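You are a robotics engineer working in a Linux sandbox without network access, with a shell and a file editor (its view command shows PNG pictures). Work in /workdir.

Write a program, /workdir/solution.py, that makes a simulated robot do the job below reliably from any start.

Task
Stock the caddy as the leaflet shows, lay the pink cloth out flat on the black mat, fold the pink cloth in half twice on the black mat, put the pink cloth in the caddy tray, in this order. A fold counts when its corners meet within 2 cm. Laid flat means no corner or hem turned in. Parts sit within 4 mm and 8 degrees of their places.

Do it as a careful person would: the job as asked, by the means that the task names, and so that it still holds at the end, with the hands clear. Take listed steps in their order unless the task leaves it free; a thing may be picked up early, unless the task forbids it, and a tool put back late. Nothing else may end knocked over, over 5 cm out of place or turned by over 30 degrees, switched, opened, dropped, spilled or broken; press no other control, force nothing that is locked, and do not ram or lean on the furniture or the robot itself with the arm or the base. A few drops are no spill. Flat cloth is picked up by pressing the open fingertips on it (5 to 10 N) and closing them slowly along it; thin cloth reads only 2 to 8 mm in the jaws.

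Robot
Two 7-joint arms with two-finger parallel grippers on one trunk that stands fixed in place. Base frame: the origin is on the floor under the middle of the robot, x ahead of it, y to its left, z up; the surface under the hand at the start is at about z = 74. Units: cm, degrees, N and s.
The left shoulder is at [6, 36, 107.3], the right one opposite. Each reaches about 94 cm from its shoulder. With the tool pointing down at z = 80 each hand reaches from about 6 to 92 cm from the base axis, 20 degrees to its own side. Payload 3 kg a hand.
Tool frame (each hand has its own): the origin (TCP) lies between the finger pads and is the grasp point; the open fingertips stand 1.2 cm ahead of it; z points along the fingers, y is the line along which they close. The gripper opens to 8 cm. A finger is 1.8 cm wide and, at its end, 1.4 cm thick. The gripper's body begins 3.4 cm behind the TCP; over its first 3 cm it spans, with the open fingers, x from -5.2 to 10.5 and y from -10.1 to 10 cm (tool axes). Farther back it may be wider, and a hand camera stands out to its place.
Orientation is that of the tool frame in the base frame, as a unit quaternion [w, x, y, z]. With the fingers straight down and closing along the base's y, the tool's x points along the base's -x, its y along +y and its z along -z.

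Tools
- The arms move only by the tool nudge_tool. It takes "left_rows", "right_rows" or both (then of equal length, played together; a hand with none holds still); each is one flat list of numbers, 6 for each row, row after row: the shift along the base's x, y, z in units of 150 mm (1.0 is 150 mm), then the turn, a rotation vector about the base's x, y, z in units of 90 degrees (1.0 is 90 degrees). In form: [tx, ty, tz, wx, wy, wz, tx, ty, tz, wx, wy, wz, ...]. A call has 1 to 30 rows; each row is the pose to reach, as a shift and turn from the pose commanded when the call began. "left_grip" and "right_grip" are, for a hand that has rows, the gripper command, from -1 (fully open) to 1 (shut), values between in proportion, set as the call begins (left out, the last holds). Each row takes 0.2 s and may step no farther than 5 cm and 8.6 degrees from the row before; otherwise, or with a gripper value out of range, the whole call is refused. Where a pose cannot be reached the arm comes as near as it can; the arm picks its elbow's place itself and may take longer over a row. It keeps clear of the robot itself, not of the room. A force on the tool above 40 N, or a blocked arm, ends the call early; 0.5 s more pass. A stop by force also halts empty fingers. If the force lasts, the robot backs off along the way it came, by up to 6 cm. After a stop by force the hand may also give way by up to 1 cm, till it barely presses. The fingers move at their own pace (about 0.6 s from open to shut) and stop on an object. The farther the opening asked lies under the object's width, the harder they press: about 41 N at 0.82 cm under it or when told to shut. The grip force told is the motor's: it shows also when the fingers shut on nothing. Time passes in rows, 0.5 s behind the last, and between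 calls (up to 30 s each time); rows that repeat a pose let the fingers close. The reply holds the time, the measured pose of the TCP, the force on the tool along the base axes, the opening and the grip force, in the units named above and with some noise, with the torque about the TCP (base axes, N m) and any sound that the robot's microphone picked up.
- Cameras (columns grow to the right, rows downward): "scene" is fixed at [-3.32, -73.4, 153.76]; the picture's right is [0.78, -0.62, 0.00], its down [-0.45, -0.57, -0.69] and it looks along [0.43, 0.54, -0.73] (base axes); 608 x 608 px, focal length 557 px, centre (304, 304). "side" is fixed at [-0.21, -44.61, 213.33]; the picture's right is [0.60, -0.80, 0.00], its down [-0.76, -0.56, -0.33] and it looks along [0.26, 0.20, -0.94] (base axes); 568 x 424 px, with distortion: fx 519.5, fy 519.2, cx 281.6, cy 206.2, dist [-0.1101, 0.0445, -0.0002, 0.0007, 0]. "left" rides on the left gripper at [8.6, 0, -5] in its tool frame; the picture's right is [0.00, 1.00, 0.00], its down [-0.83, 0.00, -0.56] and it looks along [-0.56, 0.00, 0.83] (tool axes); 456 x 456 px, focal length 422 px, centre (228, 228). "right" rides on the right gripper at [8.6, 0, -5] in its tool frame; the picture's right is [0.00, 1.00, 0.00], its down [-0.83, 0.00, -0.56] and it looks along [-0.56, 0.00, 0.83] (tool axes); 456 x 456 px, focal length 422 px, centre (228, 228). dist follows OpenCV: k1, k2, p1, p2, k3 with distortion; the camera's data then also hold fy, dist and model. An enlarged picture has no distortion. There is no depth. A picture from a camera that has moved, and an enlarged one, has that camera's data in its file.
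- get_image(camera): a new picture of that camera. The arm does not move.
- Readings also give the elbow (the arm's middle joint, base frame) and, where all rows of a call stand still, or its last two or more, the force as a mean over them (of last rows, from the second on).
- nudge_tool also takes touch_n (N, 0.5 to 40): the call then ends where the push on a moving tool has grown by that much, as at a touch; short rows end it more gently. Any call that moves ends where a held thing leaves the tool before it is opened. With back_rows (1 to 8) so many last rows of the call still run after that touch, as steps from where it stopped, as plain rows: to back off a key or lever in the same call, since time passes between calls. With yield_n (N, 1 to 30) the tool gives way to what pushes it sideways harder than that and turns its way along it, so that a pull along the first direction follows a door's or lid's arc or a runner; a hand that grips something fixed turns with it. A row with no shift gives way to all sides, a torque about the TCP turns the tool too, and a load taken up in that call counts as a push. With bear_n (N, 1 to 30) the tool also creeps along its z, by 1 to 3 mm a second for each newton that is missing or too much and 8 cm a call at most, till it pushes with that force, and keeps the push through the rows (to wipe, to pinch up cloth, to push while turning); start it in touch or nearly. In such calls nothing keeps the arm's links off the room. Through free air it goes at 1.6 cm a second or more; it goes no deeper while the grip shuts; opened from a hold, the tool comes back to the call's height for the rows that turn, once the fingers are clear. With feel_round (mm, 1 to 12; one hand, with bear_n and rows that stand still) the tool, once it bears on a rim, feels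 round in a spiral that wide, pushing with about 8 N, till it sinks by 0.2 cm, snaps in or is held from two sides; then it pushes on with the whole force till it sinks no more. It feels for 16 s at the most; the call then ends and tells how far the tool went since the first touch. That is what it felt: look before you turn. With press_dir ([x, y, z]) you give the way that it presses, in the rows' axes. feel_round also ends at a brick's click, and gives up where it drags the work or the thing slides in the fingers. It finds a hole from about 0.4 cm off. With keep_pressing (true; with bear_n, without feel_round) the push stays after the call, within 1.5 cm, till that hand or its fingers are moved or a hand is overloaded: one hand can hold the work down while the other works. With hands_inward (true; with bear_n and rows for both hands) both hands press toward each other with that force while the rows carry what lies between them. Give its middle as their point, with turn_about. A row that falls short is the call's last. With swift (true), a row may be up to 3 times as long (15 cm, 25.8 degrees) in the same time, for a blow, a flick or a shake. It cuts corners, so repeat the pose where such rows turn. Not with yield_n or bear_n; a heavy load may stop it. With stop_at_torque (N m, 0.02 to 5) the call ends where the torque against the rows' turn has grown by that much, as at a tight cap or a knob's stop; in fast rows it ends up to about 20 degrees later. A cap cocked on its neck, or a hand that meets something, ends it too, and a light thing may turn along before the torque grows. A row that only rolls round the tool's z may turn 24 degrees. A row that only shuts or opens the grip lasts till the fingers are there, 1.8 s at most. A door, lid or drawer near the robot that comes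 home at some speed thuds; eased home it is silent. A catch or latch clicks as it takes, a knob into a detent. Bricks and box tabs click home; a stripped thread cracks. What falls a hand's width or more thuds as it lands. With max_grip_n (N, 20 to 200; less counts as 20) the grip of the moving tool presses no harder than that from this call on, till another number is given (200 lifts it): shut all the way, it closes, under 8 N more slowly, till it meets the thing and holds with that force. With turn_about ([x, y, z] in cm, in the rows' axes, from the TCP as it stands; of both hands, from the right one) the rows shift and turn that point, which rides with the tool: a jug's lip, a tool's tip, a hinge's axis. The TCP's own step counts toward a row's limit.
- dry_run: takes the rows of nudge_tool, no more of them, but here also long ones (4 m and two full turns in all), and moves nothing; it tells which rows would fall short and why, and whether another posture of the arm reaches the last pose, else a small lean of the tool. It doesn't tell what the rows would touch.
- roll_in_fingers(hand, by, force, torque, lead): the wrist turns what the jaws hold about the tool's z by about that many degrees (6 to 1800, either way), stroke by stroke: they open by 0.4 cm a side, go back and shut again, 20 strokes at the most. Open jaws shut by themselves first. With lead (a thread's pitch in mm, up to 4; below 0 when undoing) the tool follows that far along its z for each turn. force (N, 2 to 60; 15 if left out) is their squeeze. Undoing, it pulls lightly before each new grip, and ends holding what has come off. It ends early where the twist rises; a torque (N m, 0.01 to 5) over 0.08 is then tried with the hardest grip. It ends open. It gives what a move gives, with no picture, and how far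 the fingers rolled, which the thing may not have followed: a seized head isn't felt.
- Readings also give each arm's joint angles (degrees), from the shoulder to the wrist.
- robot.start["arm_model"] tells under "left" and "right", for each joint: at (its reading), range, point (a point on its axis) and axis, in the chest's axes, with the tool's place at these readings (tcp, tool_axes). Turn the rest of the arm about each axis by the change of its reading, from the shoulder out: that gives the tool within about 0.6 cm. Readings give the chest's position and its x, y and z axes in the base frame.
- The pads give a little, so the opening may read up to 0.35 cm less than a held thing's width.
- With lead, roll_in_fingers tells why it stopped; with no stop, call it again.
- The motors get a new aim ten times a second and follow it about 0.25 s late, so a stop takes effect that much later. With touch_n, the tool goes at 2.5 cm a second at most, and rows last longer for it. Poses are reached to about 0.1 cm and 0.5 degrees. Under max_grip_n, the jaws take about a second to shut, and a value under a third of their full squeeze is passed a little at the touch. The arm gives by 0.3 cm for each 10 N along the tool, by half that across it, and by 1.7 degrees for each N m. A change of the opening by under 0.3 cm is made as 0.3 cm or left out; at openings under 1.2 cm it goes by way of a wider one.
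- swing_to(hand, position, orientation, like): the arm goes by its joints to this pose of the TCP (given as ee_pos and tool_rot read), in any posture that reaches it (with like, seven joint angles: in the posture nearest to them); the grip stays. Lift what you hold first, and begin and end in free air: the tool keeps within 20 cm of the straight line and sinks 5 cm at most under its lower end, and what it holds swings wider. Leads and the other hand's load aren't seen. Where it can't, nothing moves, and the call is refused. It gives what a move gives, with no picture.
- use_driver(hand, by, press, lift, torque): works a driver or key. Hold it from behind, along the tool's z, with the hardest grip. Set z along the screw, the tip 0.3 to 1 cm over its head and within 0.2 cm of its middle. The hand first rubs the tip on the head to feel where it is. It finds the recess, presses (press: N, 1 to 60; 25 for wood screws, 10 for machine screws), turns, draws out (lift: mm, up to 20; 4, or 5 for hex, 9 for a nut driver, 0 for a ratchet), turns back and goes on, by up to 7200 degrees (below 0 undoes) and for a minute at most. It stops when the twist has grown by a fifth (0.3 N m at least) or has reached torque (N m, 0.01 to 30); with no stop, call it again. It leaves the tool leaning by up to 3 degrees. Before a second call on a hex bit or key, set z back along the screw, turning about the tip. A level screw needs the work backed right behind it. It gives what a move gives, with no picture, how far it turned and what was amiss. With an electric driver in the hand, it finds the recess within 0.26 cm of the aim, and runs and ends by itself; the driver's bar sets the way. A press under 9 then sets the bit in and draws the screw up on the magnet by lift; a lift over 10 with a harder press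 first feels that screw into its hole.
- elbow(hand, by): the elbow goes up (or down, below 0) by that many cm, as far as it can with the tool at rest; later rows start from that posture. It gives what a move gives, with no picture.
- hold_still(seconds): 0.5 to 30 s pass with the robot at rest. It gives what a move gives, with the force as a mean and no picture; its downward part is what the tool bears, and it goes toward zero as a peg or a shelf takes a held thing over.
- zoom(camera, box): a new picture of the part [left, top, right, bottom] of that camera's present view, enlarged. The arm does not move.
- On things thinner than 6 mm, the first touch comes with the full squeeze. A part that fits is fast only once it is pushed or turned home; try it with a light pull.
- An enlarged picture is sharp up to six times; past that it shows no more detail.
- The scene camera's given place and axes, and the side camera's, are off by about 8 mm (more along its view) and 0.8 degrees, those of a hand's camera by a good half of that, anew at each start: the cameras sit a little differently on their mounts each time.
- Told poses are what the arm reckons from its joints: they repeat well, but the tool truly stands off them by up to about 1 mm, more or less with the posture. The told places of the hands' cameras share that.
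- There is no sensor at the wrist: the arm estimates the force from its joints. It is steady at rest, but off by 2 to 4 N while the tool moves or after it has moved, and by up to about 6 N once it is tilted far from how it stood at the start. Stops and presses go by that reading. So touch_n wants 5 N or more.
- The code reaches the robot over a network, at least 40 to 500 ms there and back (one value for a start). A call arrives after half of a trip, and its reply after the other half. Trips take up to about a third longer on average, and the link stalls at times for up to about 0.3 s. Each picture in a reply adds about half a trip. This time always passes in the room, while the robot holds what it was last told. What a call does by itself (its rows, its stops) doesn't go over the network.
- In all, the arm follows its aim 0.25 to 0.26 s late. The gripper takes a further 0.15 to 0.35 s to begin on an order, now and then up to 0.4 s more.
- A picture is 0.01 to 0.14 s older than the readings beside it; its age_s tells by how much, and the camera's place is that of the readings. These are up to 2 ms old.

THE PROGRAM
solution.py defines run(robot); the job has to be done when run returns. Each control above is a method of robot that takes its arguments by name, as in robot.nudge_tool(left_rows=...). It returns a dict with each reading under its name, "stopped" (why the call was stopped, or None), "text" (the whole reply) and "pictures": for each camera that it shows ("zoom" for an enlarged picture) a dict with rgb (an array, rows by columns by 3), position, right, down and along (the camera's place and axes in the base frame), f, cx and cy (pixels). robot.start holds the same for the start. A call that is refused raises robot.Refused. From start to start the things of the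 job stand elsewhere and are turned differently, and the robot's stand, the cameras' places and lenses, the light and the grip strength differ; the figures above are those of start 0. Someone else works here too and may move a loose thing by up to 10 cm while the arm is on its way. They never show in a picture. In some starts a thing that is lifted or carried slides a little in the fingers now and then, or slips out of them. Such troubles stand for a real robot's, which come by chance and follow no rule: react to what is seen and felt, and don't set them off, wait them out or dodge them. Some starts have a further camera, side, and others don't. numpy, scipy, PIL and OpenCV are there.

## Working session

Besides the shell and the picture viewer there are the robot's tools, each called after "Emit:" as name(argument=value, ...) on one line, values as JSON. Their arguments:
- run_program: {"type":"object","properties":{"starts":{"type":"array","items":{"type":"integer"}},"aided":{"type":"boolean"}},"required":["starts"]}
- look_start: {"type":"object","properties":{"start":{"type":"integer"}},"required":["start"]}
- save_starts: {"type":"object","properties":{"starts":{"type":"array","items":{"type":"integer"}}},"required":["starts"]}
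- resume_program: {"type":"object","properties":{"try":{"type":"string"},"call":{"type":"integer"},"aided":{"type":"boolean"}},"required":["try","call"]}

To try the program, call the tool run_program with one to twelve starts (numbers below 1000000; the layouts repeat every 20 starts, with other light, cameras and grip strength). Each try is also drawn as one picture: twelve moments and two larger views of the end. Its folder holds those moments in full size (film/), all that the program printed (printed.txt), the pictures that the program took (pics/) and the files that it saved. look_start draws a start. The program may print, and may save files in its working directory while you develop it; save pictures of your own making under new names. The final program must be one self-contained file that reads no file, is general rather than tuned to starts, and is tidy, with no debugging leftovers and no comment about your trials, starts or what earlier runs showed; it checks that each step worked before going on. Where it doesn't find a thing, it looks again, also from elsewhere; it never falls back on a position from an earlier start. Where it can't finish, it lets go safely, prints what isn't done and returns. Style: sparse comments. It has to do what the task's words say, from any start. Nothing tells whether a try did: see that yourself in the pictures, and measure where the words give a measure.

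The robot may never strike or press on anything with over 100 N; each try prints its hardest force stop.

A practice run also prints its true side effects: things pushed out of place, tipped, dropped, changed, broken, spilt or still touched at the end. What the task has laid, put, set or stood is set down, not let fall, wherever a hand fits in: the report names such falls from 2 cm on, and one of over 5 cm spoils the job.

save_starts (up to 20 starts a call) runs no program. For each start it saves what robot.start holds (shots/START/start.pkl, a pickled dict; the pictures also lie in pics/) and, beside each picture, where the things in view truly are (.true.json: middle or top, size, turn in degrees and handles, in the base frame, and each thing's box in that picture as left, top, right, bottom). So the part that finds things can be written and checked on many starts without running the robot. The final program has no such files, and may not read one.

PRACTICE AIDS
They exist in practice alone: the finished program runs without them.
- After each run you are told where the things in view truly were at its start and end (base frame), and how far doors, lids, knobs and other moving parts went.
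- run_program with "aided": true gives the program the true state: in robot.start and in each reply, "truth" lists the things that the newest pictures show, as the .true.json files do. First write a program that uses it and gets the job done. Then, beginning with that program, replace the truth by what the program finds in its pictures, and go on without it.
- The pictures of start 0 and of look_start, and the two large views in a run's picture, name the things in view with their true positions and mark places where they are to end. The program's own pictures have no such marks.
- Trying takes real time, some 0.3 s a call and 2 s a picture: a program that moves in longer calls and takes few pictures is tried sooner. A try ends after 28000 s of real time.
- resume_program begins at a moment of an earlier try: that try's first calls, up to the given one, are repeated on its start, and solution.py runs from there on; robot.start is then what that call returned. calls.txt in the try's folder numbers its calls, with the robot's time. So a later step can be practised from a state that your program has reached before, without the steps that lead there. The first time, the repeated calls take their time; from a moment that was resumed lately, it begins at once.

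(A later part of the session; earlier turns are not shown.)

```bash
cd /workdir; cat /tmp/A.py; cat src2/i_run.py; cat src2/t_run.py; cat src2/t_dev.py; cat src2/t_x.py
```

```text
# ---------------------------------------------------------------- folding and stowing

# While a hanging fold is drawn out: the hands' distance from where they start, and their height over the table.
FOLD_WAY = ((0, 20.0), (0, 16.8), (5, 15.0), (10, 11.0), (16, 5.5), (19, 3.8))
FOLD_END = 2.7
# The hand's way into the tray: its distance from where it ends, and its height over the table.
STOW_WAY = ((15.5, 16.0), (13.5, 13.0), (7.5, 10.5), (2.5, 6.5), (0, 3.8))
SCOOP_OPENING = 6.5
# Raising the fin: the right hand's way back, its rise and its pitch; the left hand's way after it and its rise.
FIN_WAY = ((1, 2, 8, 0.5, 0), (2.5, 2.8, 5, 1.4, 0), (3.7, 3.3, 2, 2.2, 0.3), (3.7, 3.3, 2, 2.2, 0.9))


class Folder:
    """Folds by pinching both ends of the fold line, lifting till the halves hang together, and drawing them out."""

    def __init__(self, handler, home):
        self.do, self.arms, self.mat, self.home = handler, handler.arms, handler.mat, home
        self.bench = handler.bench
        self.P = dict(side=4.5, slant=35, o=6.5, end=3.5, g=0.0, pats=((-3.5, 4.5), (-3.5, 0)))

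    def note(self, *what):
        pass

    def draw_out(self, start, end, thickness=0.0):
        """Lays down what hangs between the hands, the point between them going from start to end."""
        held = {h: self.arms.aim[h] for h in HANDS}
        direction, span = unit(end - start), held[LEFT][:2] - held[RIGHT][:2]
        across = vec(-direction[1], direction[0])
        across *= np.sign(across @ span)
        turn = wrap(bearing(across) - bearing(span))
        way = [(start + run * direction, z) for run, z in FOLD_WAY] + [(end, FOLD_END)]
        paths = {h: [shifted(p, dz=9)] + [pose(xy + SIDE[h] * across * norm(span) / 2, TABLE + z + thickness, p[3] + turn, p[4])
                                          for xy, z in way] for h, p in held.items()}
        self.do.carry({h: path[:2] for h, path in paths.items()}, step=2.0)
        self.do.carry({h: path[2:] for h, path in paths.items()}, step=1.5)
        self.do.release()

    def fold_first(self, shape):
        near_right, far_right, far_left, near_left = shape.frame()
        ends = {-1: (near_left + near_right) / 2, 1: (far_left + far_right) / 2}
        line = unit(ends[1] - ends[-1])
        far = LEFT if shape.centre[1] > 0 else RIGHT
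        grips = {}
        for hand, side in ((OTHER[far], -1), (far, 1)):
            spot = ends[side] - side * 1.3 * line
            worst = pose(spot - SIDE[hand] * 8 * self.mat.v, TABLE + 2, bearing(line))
            grips[hand] = touching(spot, 0, bearing(line), 15 if side < 0 else leaned(hand, worst, 16, False)[4])
        self.bench.rest(*HANDS)
        self.do.pinch(grips)
        self.draw_out(self.home + 15 * self.mat.v, self.home - 6.5 * self.mat.v)
        shape = self.do.see(self.home, 42)
        self.note("fold1", shape, shape.frame(), shape.hem_lengths(), shape.shortfalls())
        if not shape.fills(CLOTH, CLOTH / 2, (1.5, 1.0)):
            raise Failed("the corners of the first fold do not meet")
        return shape

    def take_fold(self, fold, yaw):
        """A pinch bears on the upper layer alone, except right at the fold."""
        inset = -0.22
        for _ in range(5):
            try:
                self.do.pinch({RIGHT: touching(fold + inset * heading(yaw), 0, yaw, 16)}, opening=5, lift=0.1)
            except Failed:
                inset += 0.2
                continue
            if self.arms.width(RIGHT) > 0.29:
                return
            self.arms.move(RIGHT, shifted(self.arms.aim[RIGHT], dz=-0.11))
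            self.do.release(opening=5)
            inset -= 0.14
        raise Failed("the fingers did not get hold of the fold")

    def take_both_layers(self, fold, yaw):
        """Held at the fold and drawn back, both layers rise in a fin, which grows between the left fingertips."""
        out = heading(yaw)
        self.take_fold(fold, yaw)
        held, guide = self.arms.aim[RIGHT], touching(fold + 12.2 * out + self.P['g'] * heading(yaw - 90), TABLE + 3.5, yaw - 180, 14)
        self.bench.travel({LEFT: shifted(guide, *10 * out)}, opening=2.4)
        self.bench.travel({LEFT: guide}, height=guide[2])
        self.do.press([LEFT], -0.45)
        guide[2] = self.arms.aim[LEFT][2]
        self.note("beak", self.bench.view(LEFT))
        self.do.carry({RIGHT: [pose(held[:2] - back * out, held[2] + rise, yaw, pitch) for back, rise, pitch, _, _ in FIN_WAY],
                       LEFT: [shifted(guide, *-ahead * out, rise) for _, _, _, ahead, rise in FIN_WAY]}, step=0.6)
        self.note("inside", self.bench.view(LEFT))
        self.do.shut([LEFT])
        self.do.holding.add(LEFT)
        self.note("shut", self.bench.view(LEFT), self.arms.width(LEFT), self.arms.width(RIGHT))
        if self.arms.width(LEFT) < 0.33:
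            raise Failed("the fingers did not get hold of both layers")
        left, right = self.arms.aim[LEFT], self.arms.aim[RIGHT]
        self.do.carry({LEFT: [pose(right[:2] + norm((left - right)[:3]) * out, right[2] + 1, yaw - 180, 14)],
                       RIGHT: [pose(right, right[2] + 1, yaw, 12)]}, step=1.0)

    def fold_second(self, shape):
        near_right, far_right, far_left, near_left = frame = shape.frame()
        yaw = bearing(far_right - near_right + far_left - near_left) + 90
        self.bench.rest(*HANDS)
        self.take_both_layers(shape.hem_at(frame.mean(0) - 7.5 * heading(yaw), -heading(yaw)), yaw)
        x, y = self.mat.centre
        side = np.clip(9 - y, -1, 1.8)
        end = self.mat.point(max(-15, 41 - x), side)
        self.draw_out(self.mat.point(min(12, 77 - x), side), end, 0.2)
        shape = self.do.see(end + 6.5 * self.mat.u, 30)
        self.note("fold2", shape, shape.frame(), shape.hem_lengths(), shape.shortfalls())
        if not shape.fills(CLOTH / 2, CLOTH / 2, (1.6, 1.6)):
            raise Failed("the corners of the second fold do not meet")
        return shape

    def scoop(self, hem, yaw):
        """Takes all four hems: one finger pushes them along the mat against the other, which stands on the cloth."""
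        def low_tip(opening, roll):
            return heading(roll) @ (FINGERTIP, opening / 2 + 1.4)

        inward, wide = heading(yaw - 90), self.P['o']
        start = leaned(RIGHT, pose(hem + (wide / 2 - 0.5) * inward, TABLE + 1.5, yaw, 0, -4), 10, False)
        self.bench.travel({RIGHT: at_height(start, TABLE + 4)}, opening=wide)
        self.do.press([RIGHT], 0.12)
        start = self.arms.aim[RIGHT]
        for opening in np.arange(wide - 0.7, 0.7, -0.7):
            roll = min(4 * (wide + 1.4) / (opening + 1.4), 8)
            z = start[2] + low_tip(opening, roll) - low_tip(wide, 4)
            self.arms.move(RIGHT, pose(start[:2] + (wide - opening) / 2 * inward, z, *start[3:5], -roll), opening=opening)
        self.do.shut([RIGHT])
        self.do.holding.add(RIGHT)
        held = self.arms.aim[RIGHT]
        self.note("scooped", self.arms.width(RIGHT))
        self.do.carry({RIGHT: [shifted(held, *run * inward, rise) for run, rise in ((2, 5), (7, 11), (11, 17), (11, 26))]}, step=1.8)

    def hangs_folded(self):
        """Had a layer been missed, the cloth would have come open and still reach the mat."""
        under = self.arms.aim[RIGHT][:2]
        self.bench.travel({LEFT: pose(under + 26 * self.mat.v, TABLE + 20, self.mat.yaw - 90, 20)}, opening=8)
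        view = self.bench.view(LEFT)
        pink = view.sample(pink_mask(view), Plan(under, 6, 0.2).xy, CLOTH_LEVEL).mean()
        self.note("hang", view, pink)
        self.bench.rest(LEFT)
        return pink < 0.03

    def pat(self, above):
        """Presses down the pleat that the fingers have left."""
        self.bench.travel({RIGHT: above}, height=above[2] + 2, opening=0)
        self.do.press([RIGHT], 0.11)
        self.arms.wait(0.5)
        self.arms.move(RIGHT, above)

    def stow(self, shape):
        self.bench.locate_caddy()
        tray, box = self.bench.tray(), Box.around(shape.outline)
        self.scoop(shape.hem_at(box.point(self.P['side'], box.size[1] / 2), box.v), box.yaw)
        if not self.hangs_folded():
            raise Failed("the cloth came open as it was lifted")
        end = tray.point(-self.P['end'], self.P['side'] - 0.5)
        way = [pose(end + run * heading(tray.yaw - self.P['slant']), TABLE + z, tray.yaw + 90) for run, z in STOW_WAY]
        self.do.carry({RIGHT: [at_height(self.arms.aim[RIGHT], TABLE + 33), at_height(way[0], TABLE + 33), way[0]]}, step=2.0)
        self.do.carry({RIGHT: way}, step=1.5)
        self.do.release(opening=3)
        self.do.last_seen = tray.centre
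        self.note("laid", self.bench.look(RIGHT, tray.centre, TABLE, 32))
        for spot in self.P['pats']:
            self.pat(pose(tray.point(*spot), TABLE + 6, tray.yaw + 90))
        shape = Shape(self.bench.look(RIGHT, tray.centre, TABLE, 32), TABLE + 1.2)
        if shape.area < 15:
            raise Failed("the cloth is not in the tray")
        self.note("tray", shape, shape.frame(), shape.hem_lengths(), tray.local(shape.frame()))
        if not 0.2 < shape.area / CLOTH ** 2 < 0.27 or np.abs(tray.local(shape.outline)).max() > tray.size[0] / 2 + 0.6:
            raise Failed("the cloth does not lie folded in the tray")


# ---------------------------------------------------------------- the job

ATTEMPTS = 5


def put_cloth_away(handler, done):


# ---------------------------------------------------------------- the job

ATTEMPTS = 5


def put_cloth_away(handler, done):
    """Lays the cloth flat, folds and stows it; a fold that misses is opened out and made anew."""
    spreader = Spreader(handler)
    folder = Folder(handler, spreader.home)
    for attempts_left in range(ATTEMPTS - 1, -1, -1):
        del done[1:]
        shape = spreader.run()
        done.append("flat")
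        try:
            shape = folder.fold_second(folder.fold_first(shape))
            done.append("folded")
            folder.stow(shape)
            done.append("stowed")
            return
        except Failed as trouble:
            if not attempts_left:
                raise
            print(f"cloth: {trouble}; starting over")
            handler.put_down()


def run(robot):
    steps = ("stock the caddy", "lay the cloth flat on the mat", "fold the cloth twice", "put the cloth in the tray")
    bench, handler, done = Bench(robot), None, []
    try:
        bench.survey()
        handler = Handler(bench)
        Stocker(bench).run()
        done.append("stocked")
        put_cloth_away(handler, done)
    except (Failed, robot.Refused) as trouble:
        print(f"stopping: {trouble}")
        if handler:
            handler.put_down()
    bench.rest(*HANDS)
    print("not done: " + "; ".join(steps[len(done):]) if len(done) < len(steps) else "the job is done")
VARS=[{}]
real_run=run
def run(robot):
    R=Spy(robot)
    Spreader.note=Folder.note=staticmethod(R.note)
    import builtins
    def pr(*a): log('FAILED' if 'starting over' in a[0] or 'stopping' in a[0] else 'PRINT',*a,f'@{R.t:.0f}')
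    globals()['print']=pr
    oi=Bench.__init__
    def init(B,r): oi(B,r); watch(B,R)
    Bench.__init__=init
    osr=Stocker.run
    def srun(S):
        B=S.bench
        if STOCK: osr(S)
        else: B.locate_caddy()
        state(B); log('STOCKED',R.t,[(R.T[n]['centre'],R.T[n]['tilt']) for n in ('spray bottle','glue stick','oil dropper','tube of nozzle needles','cleaning caddy') if n in R.T])
    Stocker.run=srun
    ofi=Folder.__init__
    def finit(F,*a):
        ofi(F,*a); k=int(abs(F.bench.mounts[LEFT][3])*1000)%len(VARS); F.P.update(VARS[k]); log('VAR',k,VARS[k])
    Folder.__init__=finit
    op=Handler.pinch
    def pinch(H,g,**k):
        try: op(H,g,**k)
        finally: log('   pinch',{h:(H.arms.aim[h].round(1).tolist(),H.arms.width(h)) for h in g})
    Handler.pinch=pinch
    real_run(R); log('END',R.t)
STOCK=False
ATTEMPTS=1

import pickle, time, os, traceback
np.set_printoptions(precision=1,suppress=True,linewidth=200)
LOG=open('log.txt','w')
def log(*a):
    LOG.write(' '.join(str(round(float(x),2)) if isinstance(x,(float,np.floating)) else str(x).replace('\n','') for x in a)+'\n'); LOG.flush()
class Spy:
    def __init__(s,r):
        s.r=r; s.start=r.start; s.Refused=r.Refused; s.T={t['name']:t for t in r.start.get('truth',[])}; s.t=r.start.get('time',0); s.n=0; s.k=0; s.j={}
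        if 'left_ee_pos' not in s.start: s.start=r.hold_still(seconds=0.5); s.n+=1
    def __getattr__(s,n):
        f=getattr(s.r,n)
        def g(**k):
            o=f(**k); s.n+=1
            for t in o.get('truth',[]): s.T[t['name']]=t
            s.t=o.get('time',s.t)
            if o.get('stopped') and ('touch_n' not in k or '40 N' in o['stopped'] or 'left the' in o['stopped']): log('   !',s.t,o['stopped'][:75],[f.name for f in traceback.extract_stack()[-7:-3]],[(o[h+'_ee_pos'],o[h+'_width']) for h in HANDS if h in o['stopped'][:40]])
            if n in('swing_to','elbow'): log('   ~',s.t,n,k['hand'],np.round(s.j.get(k['hand']+'_joint angles',0)).tolist(),np.round(o[k['hand']+'_joint angles']).tolist())
            if 'left_elbow' in o: s.j=o
            if 'feel_round' in k: log('   feel',o['text'].split('time:')[0][:200],o['right_ee_pos'])
            return o
        return g
    def cloth(s):
        c=s.T.get('pink cloth')
        if not c: return None
        q=np.array(c['own_corners']); d=np.linalg.norm(q[:,None]-q,axis=2)
        return (q.round(1).tolist(),c['lies_open'],c['top_z'],np.sort(d[np.triu_indices(4,1)])[[1,5]].round(1).tolist())
    def note(s,tag,*w):
        rest=[]
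        for x in w:
            if isinstance(x,(Shape,View)):
                v=x.view if isinstance(x,Shape) else x
                im=v.rgb.clip(0,255).astype(np.uint8)[...,::-1].copy()
                for y in w:
                    if isinstance(y,np.ndarray) and y.shape[-1]==2:
                        for p in v.project(y.reshape(-1,2),74.4): cv2.circle(im,tuple(int(t) for t in p),3,(0,255,255),1)
                c=s.T.get('pink cloth')
                if c:
                    for i,q in enumerate(c['own_corners']):
                        p=v.project(vec(*q[:2]),q[2]); cv2.drawMarker(im,tuple(int(t) for t in np.clip(p,-999,999)),(255,255,0),cv2.MARKER_CROSS,6)
                cv2.imwrite(f'n{s.k:02d}_{tag}.png',im); pickle.dump((v.__dict__|{'smooth':None,'hsv':None,'rgb':v.rgb.astype(np.uint8)},c),open(f'n{s.k:02d}_{tag}.pkl','wb')); s.k+=1
                if isinstance(x,Shape): rest.append(f'area {x.area/900:.3f}')
            else: rest.append(x)
        log(f'[{s.n}] {s.t:.0f}',tag,*rest,'|',s.cloth())
def state(B):
    log('STATE',repr(dict(mat=(B.mat.centre.tolist(),float(B.mat.yaw),B.mat.size.tolist()),caddy=(B.caddy.centre.tolist(),float(B.caddy.yaw),B.caddy.size.tolist()),mounts={h:m.tolist() for h,m in B.mounts.items()})))
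def watch(B,R):
    of=B.arms.follow
    def follow(paths,**k):
        r=of(paths,**k)
        for h in paths:
            j=np.array(B.arms.reading[h+'_joint angles']); lo=np.array([-164,-99,-164,6,-164,-33,-209]); hi=np.array([164,99,164,174,164,179,119])
            if (np.minimum(j-lo,hi-j)<4).any() and R.t>getattr(B,'warned',0)+15: B.warned=R.t; log('   ! limit',R.t,h,j.round(0).tolist(),B.arms.aim[h].round(0).tolist())
        if r=='out of reach': log('   ! reach',R.t,{h:(p[-1].round(0).tolist(),B.arms.aim[h].round(0).tolist(),round(stretch_of(h,p[-1])),B.arms.reading[h+'_joint angles']) for h,p in paths.items()})
        return r
    B.arms.follow=follow
def setup(robot,stock=True):
    R=Spy(robot); B=Bench(R); watch(B,R)
    st=STATES.get(f"{robot.start.get('time',0):.1f}")
    if st: B.mat=Box(*st['mat']); B.caddy=Box(*st['caddy']); B.mounts={h:np.array(m) for h,m in st['mounts'].items()}
    else:
        B.survey()
        if stock and R.start.get('time',0)<5: Stocker(B).run()
        else: B.locate_caddy()
    state(B)
    H=Handler(B); op=H.pinch
    def pinch(g,**k):
        try: op(g,**k)
        finally: log('   pinch',{h:(B.arms.aim[h].round(1).tolist(),B.arms.width(h)) for h in g})
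    H.pinch=pinch
    return R,B,H
def run(robot):
    try:
        R,B,H=setup(robot,False); A=B.arms
        S=Spreader(H); F=Folder(H,S.home); F.note=R.note; F.P.update(P)
        q=np.array(R.T['pink cloth']['own_corners']) if 'pink cloth' in R.T else None
        sh=H.see(S.home,42); R.note('fold1',sh,sh.frame(),sh.hem_lengths())
        sh=F.fold_second(sh)
        if P.get('stow'): F.stow(sh)
    except Failed as e: print('FAILED',e); log('FAILED',e)
P={}
```

```bash
cd /workdir; cat src2/a_base.py src2/c_bench.py
```

```text
"""Stocks the caddy, lays the pink cloth flat, folds it twice and puts it in the tray. Units: cm, degrees, N."""
from collections import namedtuple

import cv2
import numpy as np
from scipy import ndimage, optimize
from scipy.spatial.transform import Rotation

LEFT, RIGHT = "left", "right"
HANDS = (LEFT, RIGHT)
SIDE = {LEFT: 1, RIGHT: -1}
OTHER = {LEFT: RIGHT, RIGHT: LEFT}
SHOULDER = {LEFT: np.array([6.0, 36.0, 107.3]), RIGHT: np.array([6.0, -36.0, 107.3])}
TOOL_DOWN = Rotation.from_quat([0, 1, 0, 0])
CAMERA_IN_TOOL = np.array([8.6, 0.0, -5.0])
CAMERA_TILT = 34.2
FINGERTIP = 1.2


class Failed(Exception):
    """A step did not work."""


def vec(*values):
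    return np.array(values, float)


def norm(v):
    return float(np.linalg.norm(v))


def unit(v):
    return np.asarray(v, float) / max(norm(v), 1e-9)


def heading(degrees):
    return vec(np.cos(np.radians(degrees)), np.sin(np.radians(degrees)))


def bearing(v):
    return float(np.degrees(np.arctan2(v[1], v[0])))


def wrap(angle, period=360.0):
    return (angle + period / 2) % period - period / 2


def cross(a, b):
    return a[..., 0] * b[..., 1] - a[..., 1] * b[..., 0]


def pose(xy, z, yaw=0.0, pitch=0.0, roll=0.0):
    """Fingers down at yaw, pitch, roll 0; pitch tips them toward the heading, away from the hand camera."""
    return vec(xy[0], xy[1], z, yaw, pitch, roll)


def attitude(p):
    return Rotation.from_euler("ZYX", [p[3], -p[4], p[5]], degrees=True) * TOOL_DOWN


def stretch_of(hand, p):
    """How far the wrist is from the shoulder in this pose."""
    fingers = attitude(p).apply([0, 0, 1])
    flange = p[:3] - 20.7 * fingers - SHOULDER[hand]
    axial = flange @ fingers
    return float(np.hypot(axial, norm(flange - axial * fingers) - 8.8))


def leaned(hand, p, most=30, sideways=True):
    """The pose, with the fingers tipped away from the shoulder or toward it as far as the arm's reach asks for."""
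    outward = heading(bearing(p[:2] - SHOULDER[hand][:2]) - p[3]) * (1 if stretch_of(hand, p) > 45 else -1)
    outward = outward if sideways else vec(np.sign(outward[0]), 0)
    for lean in range(0, most + 1, 2):
        tipped = p + vec(0, 0, 0, 0, *outward * lean)
        if 25 < stretch_of(hand, tipped) < 69.5:
            break
    return tipped


def look_pose(hand, xy, z, distance, yaw=0.0, above=(0, 8)):
    """A pose whose camera looks at (xy, z) from this distance, as steeply as the arm's reach allows.

    above: how many degrees over the picture's middle the spot may show, at least and at most."""
    outward = bearing(xy - SHOULDER[hand][:2])
    for tilt in range(above[0], 56, 4):
        back = max(0, tilt - above[1])
        for turn in (yaw,) if back < 10 else (yaw, outward):
            p = pose(xy - heading(turn) * distance * heading(back)[1], z + distance * heading(back)[0], turn, tilt - CAMERA_TILT)
            p[:3] -= attitude(p).apply(CAMERA_IN_TOOL)
            if stretch_of(hand, p) < 68.5:
                return p
    return p


def shifted(p, dx=0.0, dy=0.0, dz=0.0):
    return p + vec(dx, dy, dz, 0, 0, 0)


def at_height(p, z):
    return shifted(p, dz=z - p[2])


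class Arms:
    """Moves the hands along straight paths through absolute poses."""

    def __init__(self, robot):
        self.robot = robot
        self.reading = robot.start
        self.aim = {h: self.measured(h, 0.0) for h in HANDS}

    def measured(self, hand, near_yaw=None):
        w, x, y, z = self.reading[hand + "_tool_rot"]
        yaw, pitch, roll = (Rotation.from_quat([x, y, z, w]) * TOOL_DOWN.inv()).as_euler("ZYX", degrees=True)
        near_yaw = self.aim[hand][3] if near_yaw is None else near_yaw
        return vec(*self.reading[hand + "_ee_pos"], near_yaw + wrap(yaw - near_yaw), -pitch, roll)

    def width(self, hand):
        return self.reading[hand + "_width"]

    def force(self, hand):
        return vec(*self.reading[hand + "_contact_force"])

    def _samples(self, paths, step, turn):
        rows = {h: [] for h in paths}
        last = {h: self.aim[h] for h in paths}
        for goals in zip(*paths.values()):
            goals = dict(zip(paths, goals))
            n = max(max(norm((goals[h] - last[h])[:3]) / step, norm((goals[h] - last[h])[3:]) / turn) for h in paths)
            n = max(1, int(np.ceil(n - 1e-6)))
            for h in paths:
                rows[h] += [last[h] + (goals[h] - last[h]) * k / n for k in range(1, n + 1)]
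            last = goals
        return rows

    def _rows(self, hand, poses):
        start = self.aim[hand]
        turns = [(attitude(p) * attitude(start).inv()).as_rotvec(degrees=True) for p in poses]
        return [float(v) for p, w in zip(poses, turns) for v in (*(p - start)[:3] / 15, *w / 90)]

    def follow(self, paths, step=4.5, turn=7.5, opening=None, **options):
        """Plays one list of poses per hand together. Returns why it stopped, or None."""
        rows = self._samples(paths, step, turn)
        total, done = len(next(iter(rows.values()))), 0
        while done < total:
            count = min(30, total - done, int(165 / turn))
            call = dict(options)
            for h in paths:
                call[h + "_rows"] = self._rows(h, rows[h][done:done + count])
                if opening is not None:
                    call[h + "_grip"] = float(np.clip(1 - opening / 4, -1, 1))
            self.reading = self.robot.nudge_tool(**call)
            done += count
            stopped = self.reading["stopped"]
            for h in paths:
                self.aim[h] = rows[h][done - 1]
                now = self.measured(h)
                off = max(norm((now - self.aim[h])[:3]), norm((now - self.aim[h])[3:]) / 5)
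                if stopped or off > 0.4 or "bear_n" in options:
                    self.aim[h] = now
                if off > 1.5 and not stopped and "bear_n" not in options:
                    stopped = "out of reach"
            if stopped:
                return stopped
        return None

    def move(self, hand, *poses, **options):
        return self.follow({hand: poses}, **options)

    def swing(self, hand, p, joints):
        x, y, z, w = attitude(p).as_quat()
        try:
            self.reading = self.robot.swing_to(hand=hand, position=p[:3].tolist(), orientation=[w, x, y, z],
                                               like=joints.tolist())
            self.aim[hand] = self.measured(hand, p[3])
        except self.robot.Refused as refusal:
            print(f"the {hand} arm keeps its posture: {refusal}")

    def raise_elbow(self, hand):
        try:
            self.reading = self.robot.elbow(hand=hand, by=20)
        except self.robot.Refused as refusal:
            print(f"the {hand} elbow stays where it is: {refusal}")

    def set_opening(self, hands, opening, rows=1, **options):
        return self.follow({h: [self.aim[h]] * rows for h in hands}, opening=opening, **options)

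    def wait(self, seconds):
        self.reading = self.robot.hold_still(seconds=seconds)

    def picture(self, camera):
        return self.robot.get_image(camera=camera)["pictures"][camera]

    def settle(self, hand):
        """Takes out what the hand stands off its aim, in free air."""
        goal = self.aim[hand]
        if norm((self.measured(hand) - goal)[:2]) > 0.06:
            self.aim[hand] = self.measured(hand)
            self.move(hand, shifted(goal, dz=0.4), goal)


# ---------------------------------------------------------------- the bench

CLEAR = TABLE + 17
REST_JOINTS = vec(-15, -32, 0, 148, 0, 65, -15)


class Bench:
    """Finds the mat and the caddy, and learns how the hand cameras sit."""

    def __init__(self, robot):
        self.arms = Arms(robot)
        self.mounts = {h: np.zeros(6) for h in HANDS}
        self.mat = self.caddy = None

    def view(self, hand):
        return View(self.arms.picture(hand), self.mounts[hand], self.arms.width(hand))

    def travel(self, goals, height=CLEAR, exact=True, **options):
        """Takes the hands to their goals by way of a safe height."""
        for last_try in (False, True):
            paths = {}
            for hand, goal in goals.items():
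                start = self.arms.aim[hand]
                paths[hand] = [at_height(start, max(start[2], height)), at_height(goal, max(goal[2], height)), goal]
            keep = [k for k in range(3) if k == 1 or any(norm(p[k] - (p[1] if k else self.arms.aim[h])) > 0.01
                                                         for h, p in paths.items())]
            stopped = self.arms.follow({h: [p[k] for k in keep] for h, p in paths.items()}, **options)
            if stopped != "out of reach" or last_try:
                break
            for hand in HANDS:
                self.arms.raise_elbow(hand)
        if stopped and exact:
            raise Failed(f"the hand did not get to its place: {stopped}")

    def look(self, hand, xy, z, distance, **options):
        self.travel({hand: look_pose(hand, xy, z, distance, **options)}, exact=False, opening=8)
        return self.view(hand)

    def rest_pose(self, hand):
        return pose((42, 46 * SIDE[hand]), 110)

    def rest(self, *hands):
        """Takes the hands out of the way, and back to their usual posture if the elbow has wandered."""
        self.travel({h: self.rest_pose(h) for h in hands}, exact=False, opening=8)
        for hand in hands:
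            if np.abs(self.arms.reading[hand + "_joint angles"] - REST_JOINTS).max() > 15:
                self.arms.swing(hand, self.rest_pose(hand), REST_JOINTS)

    def survey(self):
        self.arms.follow({h: [at_height(self.arms.aim[h], 112), pose((46, y), 122, 0, -22)]
                          for h, y in ((LEFT, 14), (RIGHT, -28))}, opening=8)
        views = [(h, self.view(h)) for h in HANDS]
        mat, whole = find_mat([v for _, v in views])
        for spot in (vec(65, 0), vec(55, 30), vec(55, -40), vec(75, 20), vec(75, -20)):
            if whole:
                break
            spot = spot if mat is None else (mat.centre * 3 + spot) / 4
            hand = LEFT if spot[1] > 0 else RIGHT
            self.rest(OTHER[hand])
            views.append((hand, self.look(hand, spot, TABLE, 58)))
            mat, whole = find_mat([v for _, v in views])
        if not whole:
            raise Failed("the black mat was not found")
        for spread in (0, 3, 6):
            self.mat = mat
            views += self.corner_views(spread)
            self.mat, mounts, error = calibrate(views, mat, self.mounts)
            if error < 0.08:
                self.mounts = mounts
                return
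            mat = find_mat([v for _, v in views])[0] or mat
        raise Failed("the hand cameras could not be lined up with the mat")

    def corner_views(self, spread):
        """Both hands look at the mat's near corners from several sides and heights."""
        views = []
        for yaw, distance, pitch in ((-60, 32, None), (-60, 0, 0), (0, 22, None), (60, 0, 0), (60, 32, None), (0, 46, None)):
            goals = {}
            for hand in HANDS:
                corner = self.mat.point(-self.mat.size[0] / 2, SIDE[hand] * self.mat.size[1] / 2)
                spot = corner + vec(5 + spread, SIDE[hand])
                if pitch is None:
                    goals[hand] = look_pose(hand, spot, TABLE, max(distance, 28), yaw)
                else:
                    goals[hand] = pose(spot - 6 * heading(yaw) + vec(3, 0), CLEAR + 2, yaw, pitch)
            if goals[LEFT][1] - goals[RIGHT][1] > 30:
                self.travel(goals, exact=False)
                views += [(h, self.view(h)) for h in HANDS]
        return views

    def locate_caddy(self):
        self.rest(LEFT)
        guess = self.mat.point(0, -self.mat.size[1]) if self.caddy is None else self.caddy.centre
        for offset in ((0, 0), (0, -15), (10, 10), (-15, 15)):
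            spot = guess + offset
            for back in (6, 3, 0):
                view = self.look(RIGHT, spot - (back, 0), TABLE, 54)
                box, whole = find_caddy(view)
                if whole:
                    self.caddy = box
                    return view
                if box is None:
                    break
                spot = box.centre
        raise Failed("the caddy was not found")

    def in_caddy(self, xy, margin=0.0):
        return bool((np.abs(self.caddy.local(xy)) < self.caddy.size / 2 + margin).all())

    def tray(self):
        return Box(self.caddy.point(0, -2.7), self.caddy.yaw, (18.6, 18.6))
```

```bash
cd /workdir; cat src2/e_shape.py src2/f_hands.py src2/g_spread.py
```

```text
# ---------------------------------------------------------------- the cloth in pictures

CLOTH = 30.0
CLOTH_LEVEL = MAT_TOP + 0.1
PINCH_OPENING = 4.5


def pink_mask(view):
    red, green, blue = cv2.split(view.smooth)
    excess, share = red - green, (red - green) / (red + green + 8)
    pink = view.hue_mask(295, 358, 0.14) & (excess > 14)
    if pink.sum() < 200:
        return np.zeros_like(pink)
    nearby = cv2.dilate(excess, np.ones((7, 7), np.uint8))
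    coloured = cv2.dilate((share > 0.55 * np.median(share[pink])).astype(np.uint8), np.ones((5, 5), np.uint8)) > 0
    return coloured & (excess > np.maximum(0.3 * nearby, 7)) & (blue > 0.93 * green) & view.clear


class Shape:
    """The cloth's outline as one view shows it."""

    def __init__(self, view, level=CLOTH_LEVEL):
        self.view = view
        self.plan = plan = Plan(view.ground(view.centre, level), 42, 0.1)
        outlines = plan.outlines(plan.opened(view.sample(pink_mask(view), plan.xy, level) > 0.5, 0.1))
        self.area = signed_area(outlines[0]) if outlines else 0.0
        if self.area < 15:
            return
        self.outline = outlines[0]
        cells = np.round((self.outline - plan.origin)[:, ::-1] / plan.cell).astype(np.int32)
        self.mask = cv2.fillPoly(np.zeros(plan.xy.shape[:2], np.uint8), [cells], 1)
        self.depth = cv2.distanceTransform(self.mask, cv2.DIST_L2, 5) * plan.cell
        self.centre = plan.xy[self.mask > 0].mean(0)
        self.in_view = cv2.erode(view.sees(plan.xy, level).astype(np.uint8), plan.disc(0.5))
        self.whole = plan.at(self.in_view, self.outline).all()

    def extreme(self, direction):
        along = self.outline @ unit(direction)
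        return self.outline[along > along.max() - 0.12].mean(0)

    def inward(self, tip, radius=6.0):
        near = (self.mask > 0) & (np.linalg.norm(self.plan.xy - tip, axis=2) < radius)
        return bearing(self.plan.xy[near].mean(0) - tip)

    def tips(self):
        """The outline's pointed places, those that stick out most first."""
        points = self.outline
        ahead, behind = np.roll(points, -35, 0) - points, np.roll(points, 35, 0) - points
        angle = np.degrees(np.arctan2(cross(ahead, behind), (ahead * behind).sum(1))) % 360
        sharp = np.flatnonzero((angle == ndimage.minimum_filter1d(angle, 50, mode="wrap")) & (angle < 135))
        reach = {k: norm(points[k] - self.centre) + 0.3 * points[k][1] - max(angle[k] - 95, 0) / 8 for k in sharp}
        return [points[k] for k in sorted(reach, key=reach.get, reverse=True)] + [self.centre]

    def room(self, spots, yaw):
        """How far inside the outline the edges of both open fingertips come down, for a pinch at each spot."""
        return np.array([self.plan.at(self.depth, spots + side * (PINCH_OPENING / 2 + 0.5) * heading(yaw + 90)
                                      + edge * heading(yaw)) for side in (-1, 1) for edge in (-0.45, 0.45)])

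    def pinch_near(self, tip, yaw):
        """The place near tip where both fingertips come down on cloth, or astride a narrow end."""
        spots = Plan(tip, 6, 0.15).xy.reshape(-1, 2)
        middle, distance = self.plan.at(self.depth, spots), np.linalg.norm(spots - tip, axis=1)
        cost = np.abs(distance - 3.3) + 5 * np.maximum(distance - 4.2, 0) - 1.5 * np.minimum(middle, 1.5)
        return spots[np.argmin(cost + 1.5 * np.maximum(0.4 - self.room(spots, yaw), 0).sum(0))]

    def pinch_inside(self, corner, yaw):
        """The place nearest to the corner where both fingertips are well on the cloth."""
        spots = Plan(corner, 9, 0.1).xy.reshape(-1, 2)
        short = np.maximum(0.9 - self.room(spots, yaw).min(0), 0)
        return spots[np.argmin(np.linalg.norm(spots - corner, axis=1) + 30 * short)]

    def corners(self, box):
        """The outermost points toward the box's near right, far right, far left and near left."""
        return np.array([self.extreme(a * box.u + b * box.v) for a, b in ((-1, -1), (1, -1), (1, 1), (-1, 1))])

    def hem_at(self, point, outward):
        """Where the line through point in this direction leaves the cloth."""
        line = point + np.outer(np.arange(-8, 8, 0.05), outward)
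        inside = np.flatnonzero(self.plan.at(self.mask, line))
        return line[inside[-1]] if len(inside) else point

    def frame(self):
        """Where straight lines through the four hems meet, in the order of corners()."""
        box = Box.around(self.outline)
        points, normals, levels = self.outline - box.centre, [], []
        for normal, _, half in box.sides():
            tangent = vec(-normal[1], normal[0])
            hem = points[(np.abs(points @ tangent) < 0.7 * half) & (points @ normal > 0)]
            slope, level = np.polyfit(hem @ tangent, hem @ normal, 1) if len(hem) > 9 else (0, 0)
            normals.append(normal - slope * tangent)
            levels.append(level)
        return np.array([box.centre + np.linalg.lstsq([normals[k], normals[k + 1]], [levels[k], levels[k + 1]], rcond=None)[0]
                         for k in (-2, -1, 0, 1)])

    def hem_lengths(self):
        """Of the right, far, left and near hem."""
        frame = self.frame()
        return np.linalg.norm(np.roll(frame, -1, 0) - frame, axis=1)

    def shortfalls(self):
        """How far the cloth stays short of each corner of its frame."""
        return np.array([0.0 if self.plan.at(self.mask, c) else np.linalg.norm(self.outline - c, axis=1).min()
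                         for c in self.frame()])

    def fills(self, length, width, tolerances):
        """Whether the cloth makes a rectangle of this length (along x) and width."""
        errors = np.abs(self.hem_lengths() - (length, width, length, width))
        return bool((errors < np.tile(tolerances, 2)).all() and abs(self.area / (length * width) - 1) < 0.12)


# ---------------------------------------------------------------- handling cloth

EMPTY = 0.13
LAY_RUN = (0.0, 3.5, 8.5, 19.5, 45.0)
LAY_HEIGHT = (3.4, 5.3, 8.8, 18.8, 46.0)
HAND_BODY = np.array([(x, y, -3.4) for x, half in ((-5.2, 10), (0, 10), (5.2, 10), (8, 4), (11, 3))
                      for y in np.linspace(-half, half, 7)])


def touching(xy, z, yaw, pitch):
    """The leaning pose whose fingertips come down with their lower edge at xy."""
    p = pose(xy, z, yaw, pitch)
    return shifted(p, *-attitude(p).apply([0.9 * np.clip(pitch / 4, -1, 1), 0, FINGERTIP])[:2])


def off_table(p):
    """The pose, raised as far as the hand's body needs."""
    return at_height(p, max(p[2], TABLE + 1.2 - attitude(p).apply(HAND_BODY)[:, 2].min()))


class Handler:
    """The ways of taking, carrying and putting down the cloth."""

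    def __init__(self, bench):
        self.bench, self.arms, self.mat = bench, bench.arms, bench.mat
        self.holding = set()
        self.last_seen = self.mat.point(0, 25)

    def see(self, near=None, distance=50):
        """The whole cloth from above, with both hands free."""
        if self.arms.aim[LEFT][1] - self.arms.aim[RIGHT][1] < 12:
            self.bench.rest(*HANDS)
        spots = [self.last_seen if near is None else near] + [self.mat.point(0, v) for v in (0, 35, -35)]
        for spot in spots:
            for extra in (0, 4, 10, 18):
                hand = min(HANDS, key=lambda h: norm(spot - SHOULDER[h][:2]) - 3 * SIDE[h])
                aside = self.bench.rest_pose(OTHER[hand])
                aside[1] = SIDE[hand] * min(SIDE[hand] * aside[1], SIDE[hand] * spot[1] - 42)
                self.bench.travel({hand: look_pose(hand, spot, TABLE, distance + extra, above=(7, 7)),
                                   OTHER[hand]: aside}, exact=False, opening=8)
                shape = Shape(self.bench.view(hand))
                if shape.area < 15:
                    break
                spot = self.last_seen = Box.around(shape.outline).centre
                if shape.whole or extra == 18:
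                    return shape
        raise Failed("the pink cloth was not found")

    def see_tip(self, hand, near, direction):
        """The cloth's end in this direction, while the other hand holds it."""
        for _ in range(3):
            shape = Shape(self.bench.look(hand, near, TABLE, 34))
            if shape.area < 15:
                near = near - 10 * direction
                continue
            near = shape.extreme(direction)
            if shape.plan.at(shape.in_view, near + 2 * direction):
                return shape, near
        raise Failed("the cloth's end was not seen")

    def press(self, hands, deeper=0.15):
        """Feels for the surface with each hand, then bears on it with a few newtons."""
        for hand in hands:
            start = self.arms.aim[hand]
            self.arms.move(hand, at_height(start, TABLE + 0.6), step=0.3, touch_n=5)
            self.arms.aim[hand] = at_height(start, self.arms.aim[hand][2])
        self.arms.follow({h: [shifted(self.arms.aim[h], dz=-deeper)] for h in hands})

    def shut(self, hands):
        """Fingers that judder on the mat stop the call and take the pressure off; they then press again, lightly."""
        start = {h: self.arms.aim[h] for h in hands}
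        for _ in range(6):
            if not self.arms.set_opening(hands, 0, rows=2):
                break
            self.arms.follow({h: [at_height(start[h], max(start[h][2], self.arms.aim[h][2] - 0.11))] for h in hands})

    def pinch(self, grips, opening=PINCH_OPENING, height=TABLE + 3.2, over=CLEAR, lift=0.9):
        self.bench.travel({h: at_height(p, height) for h, p in grips.items()}, height=over, opening=opening)
        missing = list(grips)
        for deeper in (0.15, 0.2, 0.25):
            self.press(missing, deeper)
            self.shut(missing)
            self.arms.follow({h: [shifted(self.arms.aim[h], dz=lift)] for h in missing})
            self.holding |= {h for h in missing if self.arms.width(h) >= EMPTY}
            missing = [h for h in missing if h not in self.holding]
            if not missing:
                return
            self.arms.follow({h: [shifted(self.arms.aim[h], dz=0.8)] for h in missing})
            self.arms.set_opening(missing, opening)
        raise Failed("the fingers did not get hold of the cloth")

    def carry(self, paths, step=3.0, **options):
        """Follows the paths, leaning the hands where the reach needs it, and checks that the cloth is still held."""
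        paths = {h: [off_table(leaned(h, p)) for p in path] for h, path in paths.items()}
        stopped = self.arms.follow(paths, step=step, **options)
        if any(self.arms.width(h) < EMPTY - 0.03 for h in self.holding):
            raise Failed("the cloth slipped out of the fingers")
        if stopped and "touch_n" not in options:
            raise Failed(stopped)
        return stopped

    def side_by_side(self, middle, gap, z, yaws):
        return {h: pose(middle + SIDE[h] * gap / 2 * self.mat.v, z, self.mat.yaw + yaws[h]) for h in HANDS}

    def gap(self):
        return norm(self.arms.aim[LEFT][:2] - self.arms.aim[RIGHT][:2])

    def stretch(self, middle, gap, most, z, yaws, pull=5):
        """Lifts the cloth with both hands and draws them apart till it is taut. Returns their distance."""
        start = self.side_by_side(middle, gap, z, yaws)
        rise = {h: at_height((self.arms.aim[h] * 3 + start[h]) / 4, (self.arms.aim[h][2] + z) / 2) for h in HANDS}
        self.carry({h: [rise[h], start[h]] for h in HANDS})
        taut = self.carry({h: [p] for h, p in self.side_by_side(middle, most, z, yaws).items()}, step=0.22, touch_n=pull)
        return self.gap() - (0.4 if taut else 0)

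    def lay(self, ends, direction, length):
        """Draws the hanging cloth onto the table, the hands coming down to their ends along direction."""
        runs = [length] + [s for s in LAY_RUN[::-1] if s < length - 1]
        paths = {h: [at_height(shifted(end, *-direction * s), TABLE + np.interp(s, LAY_RUN, LAY_HEIGHT)) for s in runs]
                 for h, end in ends.items()}
        top = {h: shifted(path[0], dz=3) for h, path in paths.items()}
        self.carry({h: [at_height(self.arms.aim[h], max(self.arms.aim[h][2], top[h][2] - 12)), top[h]] for h in ends})
        self.carry(paths, step=2.0)

    def release(self, hands=HANDS, opening=4.0):
        hands = [h for h in hands if h in self.holding]
        if hands:
            self.holding -= set(hands)
            self.arms.set_opening(hands, opening, rows=2)
            self.arms.follow({h: [shifted(self.arms.aim[h], dz=8)] for h in hands})

    def put_down(self):
        """After a mishap: sets down on the mat whatever is still held."""
        held = [h for h in self.holding if self.arms.width(h) >= EMPTY - 0.03]
        if len(held) == 1:
            hand = held[0]
            self.release([OTHER[hand]])
            self.bench.rest(OTHER[hand])
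            goal = pose(self.mat.point(-6, 5), TABLE + 48, -60 * SIDE[hand])
            self.arms.move(hand, leaned(hand, at_height(self.arms.aim[hand], goal[2])), leaned(hand, goal), step=3)
        if held:
            self.arms.follow({h: [leaned(h, at_height(self.arms.aim[h], TABLE + 6))] for h in held}, step=2.5)
            self.last_seen = np.mean([self.arms.aim[h][:2] for h in held], 0)
        self.release()

    def fetch(self, shape):
        """Brings the cloth back to the mat from the tray or from beside the caddy."""
        self.bench.locate_caddy()
        tray = self.bench.tray()
        spots = shape.plan.xy[shape.depth > min(2.5, 0.8 * shape.depth.max())][::7]
        free = [xy for xy in spots if (np.abs(tray.local(xy)) < (4, 5)).all() or not self.bench.in_caddy(xy, 6)]
        if not free:
            raise Failed("the cloth lies where the fingers cannot take it")
        spot = min(free, key=lambda xy: norm(xy - tray.centre))
        self.pinch({RIGHT: leaned(RIGHT, pose(spot, TABLE + 2, tray.yaw + 90), most=16, sideways=False)}, height=TABLE + 8)
        self.put_down()

    def clears_caddy(self, p):
        return not any(self.bench.in_caddy(xy, -0.3) for xy in (p[:3] + attitude(p).apply(HAND_BODY))[:, :2])

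    def beside_caddy(self, p):
        """The pose, leaned away from the parts in the caddy as far as the hand's body needs."""
        for lean in range(0, 23, 2):
            tipped = p + vec(0, 0, 0, 0, *heading(bearing(-self.mat.v) - p[3]) * lean)
            if self.clears_caddy(tipped):
                return tipped
        raise Failed("the caddy is in the way")

    def fingertips_at(self, hand, xy):
        return self.beside_caddy(leaned(hand, pose(xy, TABLE + 1.7, self.mat.yaw), most=20, sideways=False))

    def slide(self, starts, ends):
        """Presses the shut fingertips on the cloth's leading hem and draws it over the mat."""
        goals = {h: self.fingertips_at(h, ends[h]) for h in HANDS}
        self.bench.travel({h: shifted(goals[h], *starts[h] - ends[h], 1.2) for h in HANDS}, opening=0)
        self.press(HANDS, 0.1)
        for _ in range(3):
            if not self.arms.follow({h: [at_height(goals[h], self.arms.aim[h][2])] for h in HANDS}, step=0.45, bear_n=6):
                break
        self.arms.follow({h: [shifted(self.arms.aim[h], dz=4)] for h in HANDS})

    def brush(self, hand, corner, outward):
        """Skims over the cloth toward a corner that has curled up."""
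        end = self.fingertips_at(hand, corner + outward)
        start = shifted(end, *-9 * outward)
        self.bench.rest(OTHER[hand])
        self.bench.travel({hand: shifted(start, dz=1.8)}, opening=0)
        self.press([hand], -0.5)
        z = self.arms.aim[hand][2] - 0.42
        self.arms.move(hand, at_height(start, z), at_height(end, z), step=0.6)
        self.arms.move(hand, shifted(self.arms.aim[hand], dz=4))


# ---------------------------------------------------------------- laying the cloth flat

class Spreader:
    """Opens the crumpled cloth and lays it flat on the mat."""

    def __init__(self, handler):
        self.do, self.arms, self.mat = handler, handler.arms, handler.mat
        x, y = self.mat.centre
        self.home = self.mat.point(-1.8, 1.8)
        self.work = vec(max(45, x - 10), np.clip(0, y + 7, y + 22))
        self.near_end = self.mat.point(min(max(-16, 35 - x), 48.5 - x), 6)
        self.far_end = self.mat.point(14.5, 4.2)
        self.pull = 5

    def note(self, *what):
        pass

    def run(self):
        """Returns the cloth's outline once it lies flat."""
        shape, rounds = self.do.see(), 0
        self.note("pile", shape)
        for attempt in range(14):
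            self.pull = 5 if attempt < 3 else 10
            try:
                if self.mat.local(shape.centre)[1] < -20:
                    self.do.fetch(shape)
                    shape = self.do.see()
                if rounds >= 3 or not self.can_take(shape, -1):
                    rounds = 0
                    self.open_out(shape)
                else:
                    self.lay_again(shape, -1)
                rounds += 1
                shape = self.do.see(self.near_end + 12 * self.mat.u)
                self.note("toward", shape, shape.corners(self.mat))
                if self.can_take(shape, 1):
                    self.lay_again(shape, 1)
                    shape = self.smooth(self.do.see(self.home + 4 * self.mat.u, 44))
                    if self.is_flat(shape):
                        return shape
            except Failed as trouble:
                print(f"cloth: {trouble}; trying again")
                self.note("FAILED", trouble)
                self.do.put_down()
                shape, rounds = self.do.see(), rounds + 1
                self.note("after", shape)
        raise Failed("the cloth does not lie flat")

    def is_flat(self, shape):
        on_mat = (np.abs(self.mat.local(shape.outline)) < self.mat.size / 2 + 0.2).all()
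        return (on_mat and shape.area > 0.955 * CLOTH ** 2 and shape.hem_lengths().min() > CLOTH - 1
                and shape.shortfalls().max() < 1.4)

    def take_tip(self, shape, tips):
        """Pinches one of the tips with the left hand. Returns the yaw at which the cloth trails to the right."""
        for tip in tips:
            inward = shape.inward(tip)
            yaw = wrap(inward + 35, 180) - 35
            grip = leaned(LEFT, pose(shape.pinch_near(tip, yaw), TABLE + 1.5, yaw), most=16, sideways=False)
            if stretch_of(LEFT, grip) < 70.5 and self.mat.local(grip[:2])[1] > -10:
                self.do.pinch({LEFT: grip}, height=TABLE + 7)
                return self.mat.yaw + (-90 if abs(wrap(yaw - inward)) < 90 else 70)
        raise Failed("no end of the cloth is in reach")

    def hold_diagonal(self, shape):
        """Hung by one corner, the cloth trails the opposite one; hung by any other point, it trails some corner."""
        tips, end = shape.tips(), self.work + 21 * self.mat.v
        for _ in range(4):
            self.do.bench.rest(RIGHT)
            yaw = self.take_tip(shape, tips)
            self.do.lay({LEFT: pose(end, 0, yaw)}, self.mat.v, 41)
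            shape, tip = self.do.see_tip(RIGHT, end - 31 * self.mat.v, -self.mat.v)
            self.note("kite", shape, tip, norm(tip - end))
            if norm(tip - end) > 31:
                turn = np.clip(shape.inward(tip), 60, 120)
                grip = self.do.beside_caddy(pose(shape.pinch_near(tip, turn), 0, turn))
                self.do.pinch({RIGHT: grip}, height=TABLE + 4)
                return {LEFT: yaw - self.mat.yaw, RIGHT: 90}
            self.do.release()
            tips = [tip] + shape.tips()
        raise Failed("two opposite corners were not found")

    def open_out(self, shape):
        """The taut diagonal is laid as a triangle; its upper apex and one end of the diagonal are then neighbours."""
        yaws = self.hold_diagonal(shape)
        u, v = self.mat.u, self.mat.v
        apex = self.work - 7 * u + 3 * v
        gap = self.do.stretch(apex, self.do.gap() - 3, 37, TABLE + 29, yaws, pull=8)
        self.note("diagonal", gap)
        if gap < 31:
            raise Failed("the hands do not hold opposite corners")
        ends = self.do.side_by_side(apex + 22 * u, gap, 0, yaws)
        ends[RIGHT][4] = 15
        self.do.lay(ends, u, 24)
        self.do.release([LEFT])
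        shape, tip = self.do.see_tip(LEFT, apex + 5 * u + 4 * v, -u)
        self.note("triangle", shape, tip)
        yaw = np.clip(shape.inward(tip), -30, 10)
        grip = pose(shape.pinch_near(tip, yaw), TABLE + 9, yaw)
        self.do.bench.travel({LEFT: shifted(grip, *12 * v)})
        self.do.pinch({LEFT: grip}, height=TABLE + 4, over=TABLE + 7)
        yaws = {LEFT: -50, RIGHT: 50}
        gap = self.do.stretch(self.near_end + 15 * u, 20, 28, TABLE + 36, yaws)
        self.note("edge", gap)
        self.do.lay(self.do.side_by_side(self.near_end, gap, 0, yaws), -u, 28)
        self.do.release()

    def corner_grips(self, shape, way):
        """Pinches at the two far corners (way 1) or the two near ones (way -1)."""
        corners = dict(zip((RIGHT, LEFT), shape.corners(self.mat)[[1, 2] if way > 0 else [0, 3]]))
        turn = np.clip(wrap(bearing(corners[LEFT] - corners[RIGHT]) - 90), -25, 25)
        yaws = {h: turn - 90 * SIDE[h] for h in HANDS}
        grips = {h: pose(shape.pinch_inside(corners[h], yaws[h]), TABLE + 1.5, yaws[h]) for h in HANDS}
        while not self.do.clears_caddy(grips[RIGHT] + vec(0, 0, 0, 0, -18, 0)):
            grips[RIGHT][:2] += 0.5 * self.mat.v
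        return grips

    def can_take(self, shape, way):
        grips = self.corner_grips(shape, way)
        return (shape.area > 0.6 * CLOTH ** 2 and grips[LEFT][1] - grips[RIGHT][1] > 18
                and all(22 < stretch_of(h, p) < 71 and self.mat.local(p[:2])[0] < 12.5 for h, p in grips.items()))

    def lay_again(self, shape, way):
        """Takes two corners and draws the cloth out behind them, away from the robot or toward it."""
        self.do.pinch({h: self.do.beside_caddy(p) for h, p in self.corner_grips(shape, way).items()})
        yaws, end, direction = {LEFT: -90, RIGHT: 90}, self.far_end if way > 0 else self.near_end, way * self.mat.u
        gap = self.do.stretch(end - 16 * direction, min(self.do.gap(), 26) - 1, 28, TABLE + 33, yaws, self.pull)
        self.note("edge", gap)
        ends = self.do.side_by_side(end, gap, 0, yaws)
        for hand in HANDS:
            ends[hand][5] = 18 * SIDE[hand] * (way > 0)
        self.do.lay(ends, direction, 28)
        self.do.release()

    def draw_home(self, shape):
        """Draws the cloth to its place by the near hem, which unrolls what is tucked under the far one."""
        right, _, _, left = shape.frame()
        along = unit(left - right)
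        outward = vec(-along[1], along[0])
        starts = {h: shape.hem_at((left + right) / 2 + SIDE[h] * 11.5 * along, outward) - 2.2 * outward for h in HANDS}
        self.do.slide(starts, {h: self.home - (CLOTH / 2 - 1.8) * self.mat.u + SIDE[h] * 11.5 * self.mat.v for h in HANDS})

    def smooth(self, shape):
        self.note("away", shape, shape.frame(), shape.hem_lengths(), shape.shortfalls())
        for _ in range(2):
            lengths, near_hem = shape.hem_lengths(), self.mat.local(shape.frame()[[0, 3]])[:, 0].mean()
            if self.is_flat(shape) or shape.area < 0.8 * CLOTH ** 2 or lengths[3] < CLOTH - 2 or near_hem < -15.8:
                break
            self.draw_home(shape)
            shape = self.do.see(self.home, 44)
            self.note("drawn", shape, self.mat.local(shape.frame()), shape.hem_lengths(), shape.shortfalls())
        curled = shape.frame()[shape.shortfalls() > 0.9]
        if len(curled) and shape.hem_lengths().min() > CLOTH - 1:
            for corner in curled:
                self.do.brush(LEFT if corner[1] > shape.centre[1] else RIGHT, corner, unit(corner - shape.centre))
            shape = self.do.see(self.home, 44)
            self.note("brushed", shape, self.mat.local(shape.frame()), shape.hem_lengths(), shape.shortfalls())
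        return shape
```

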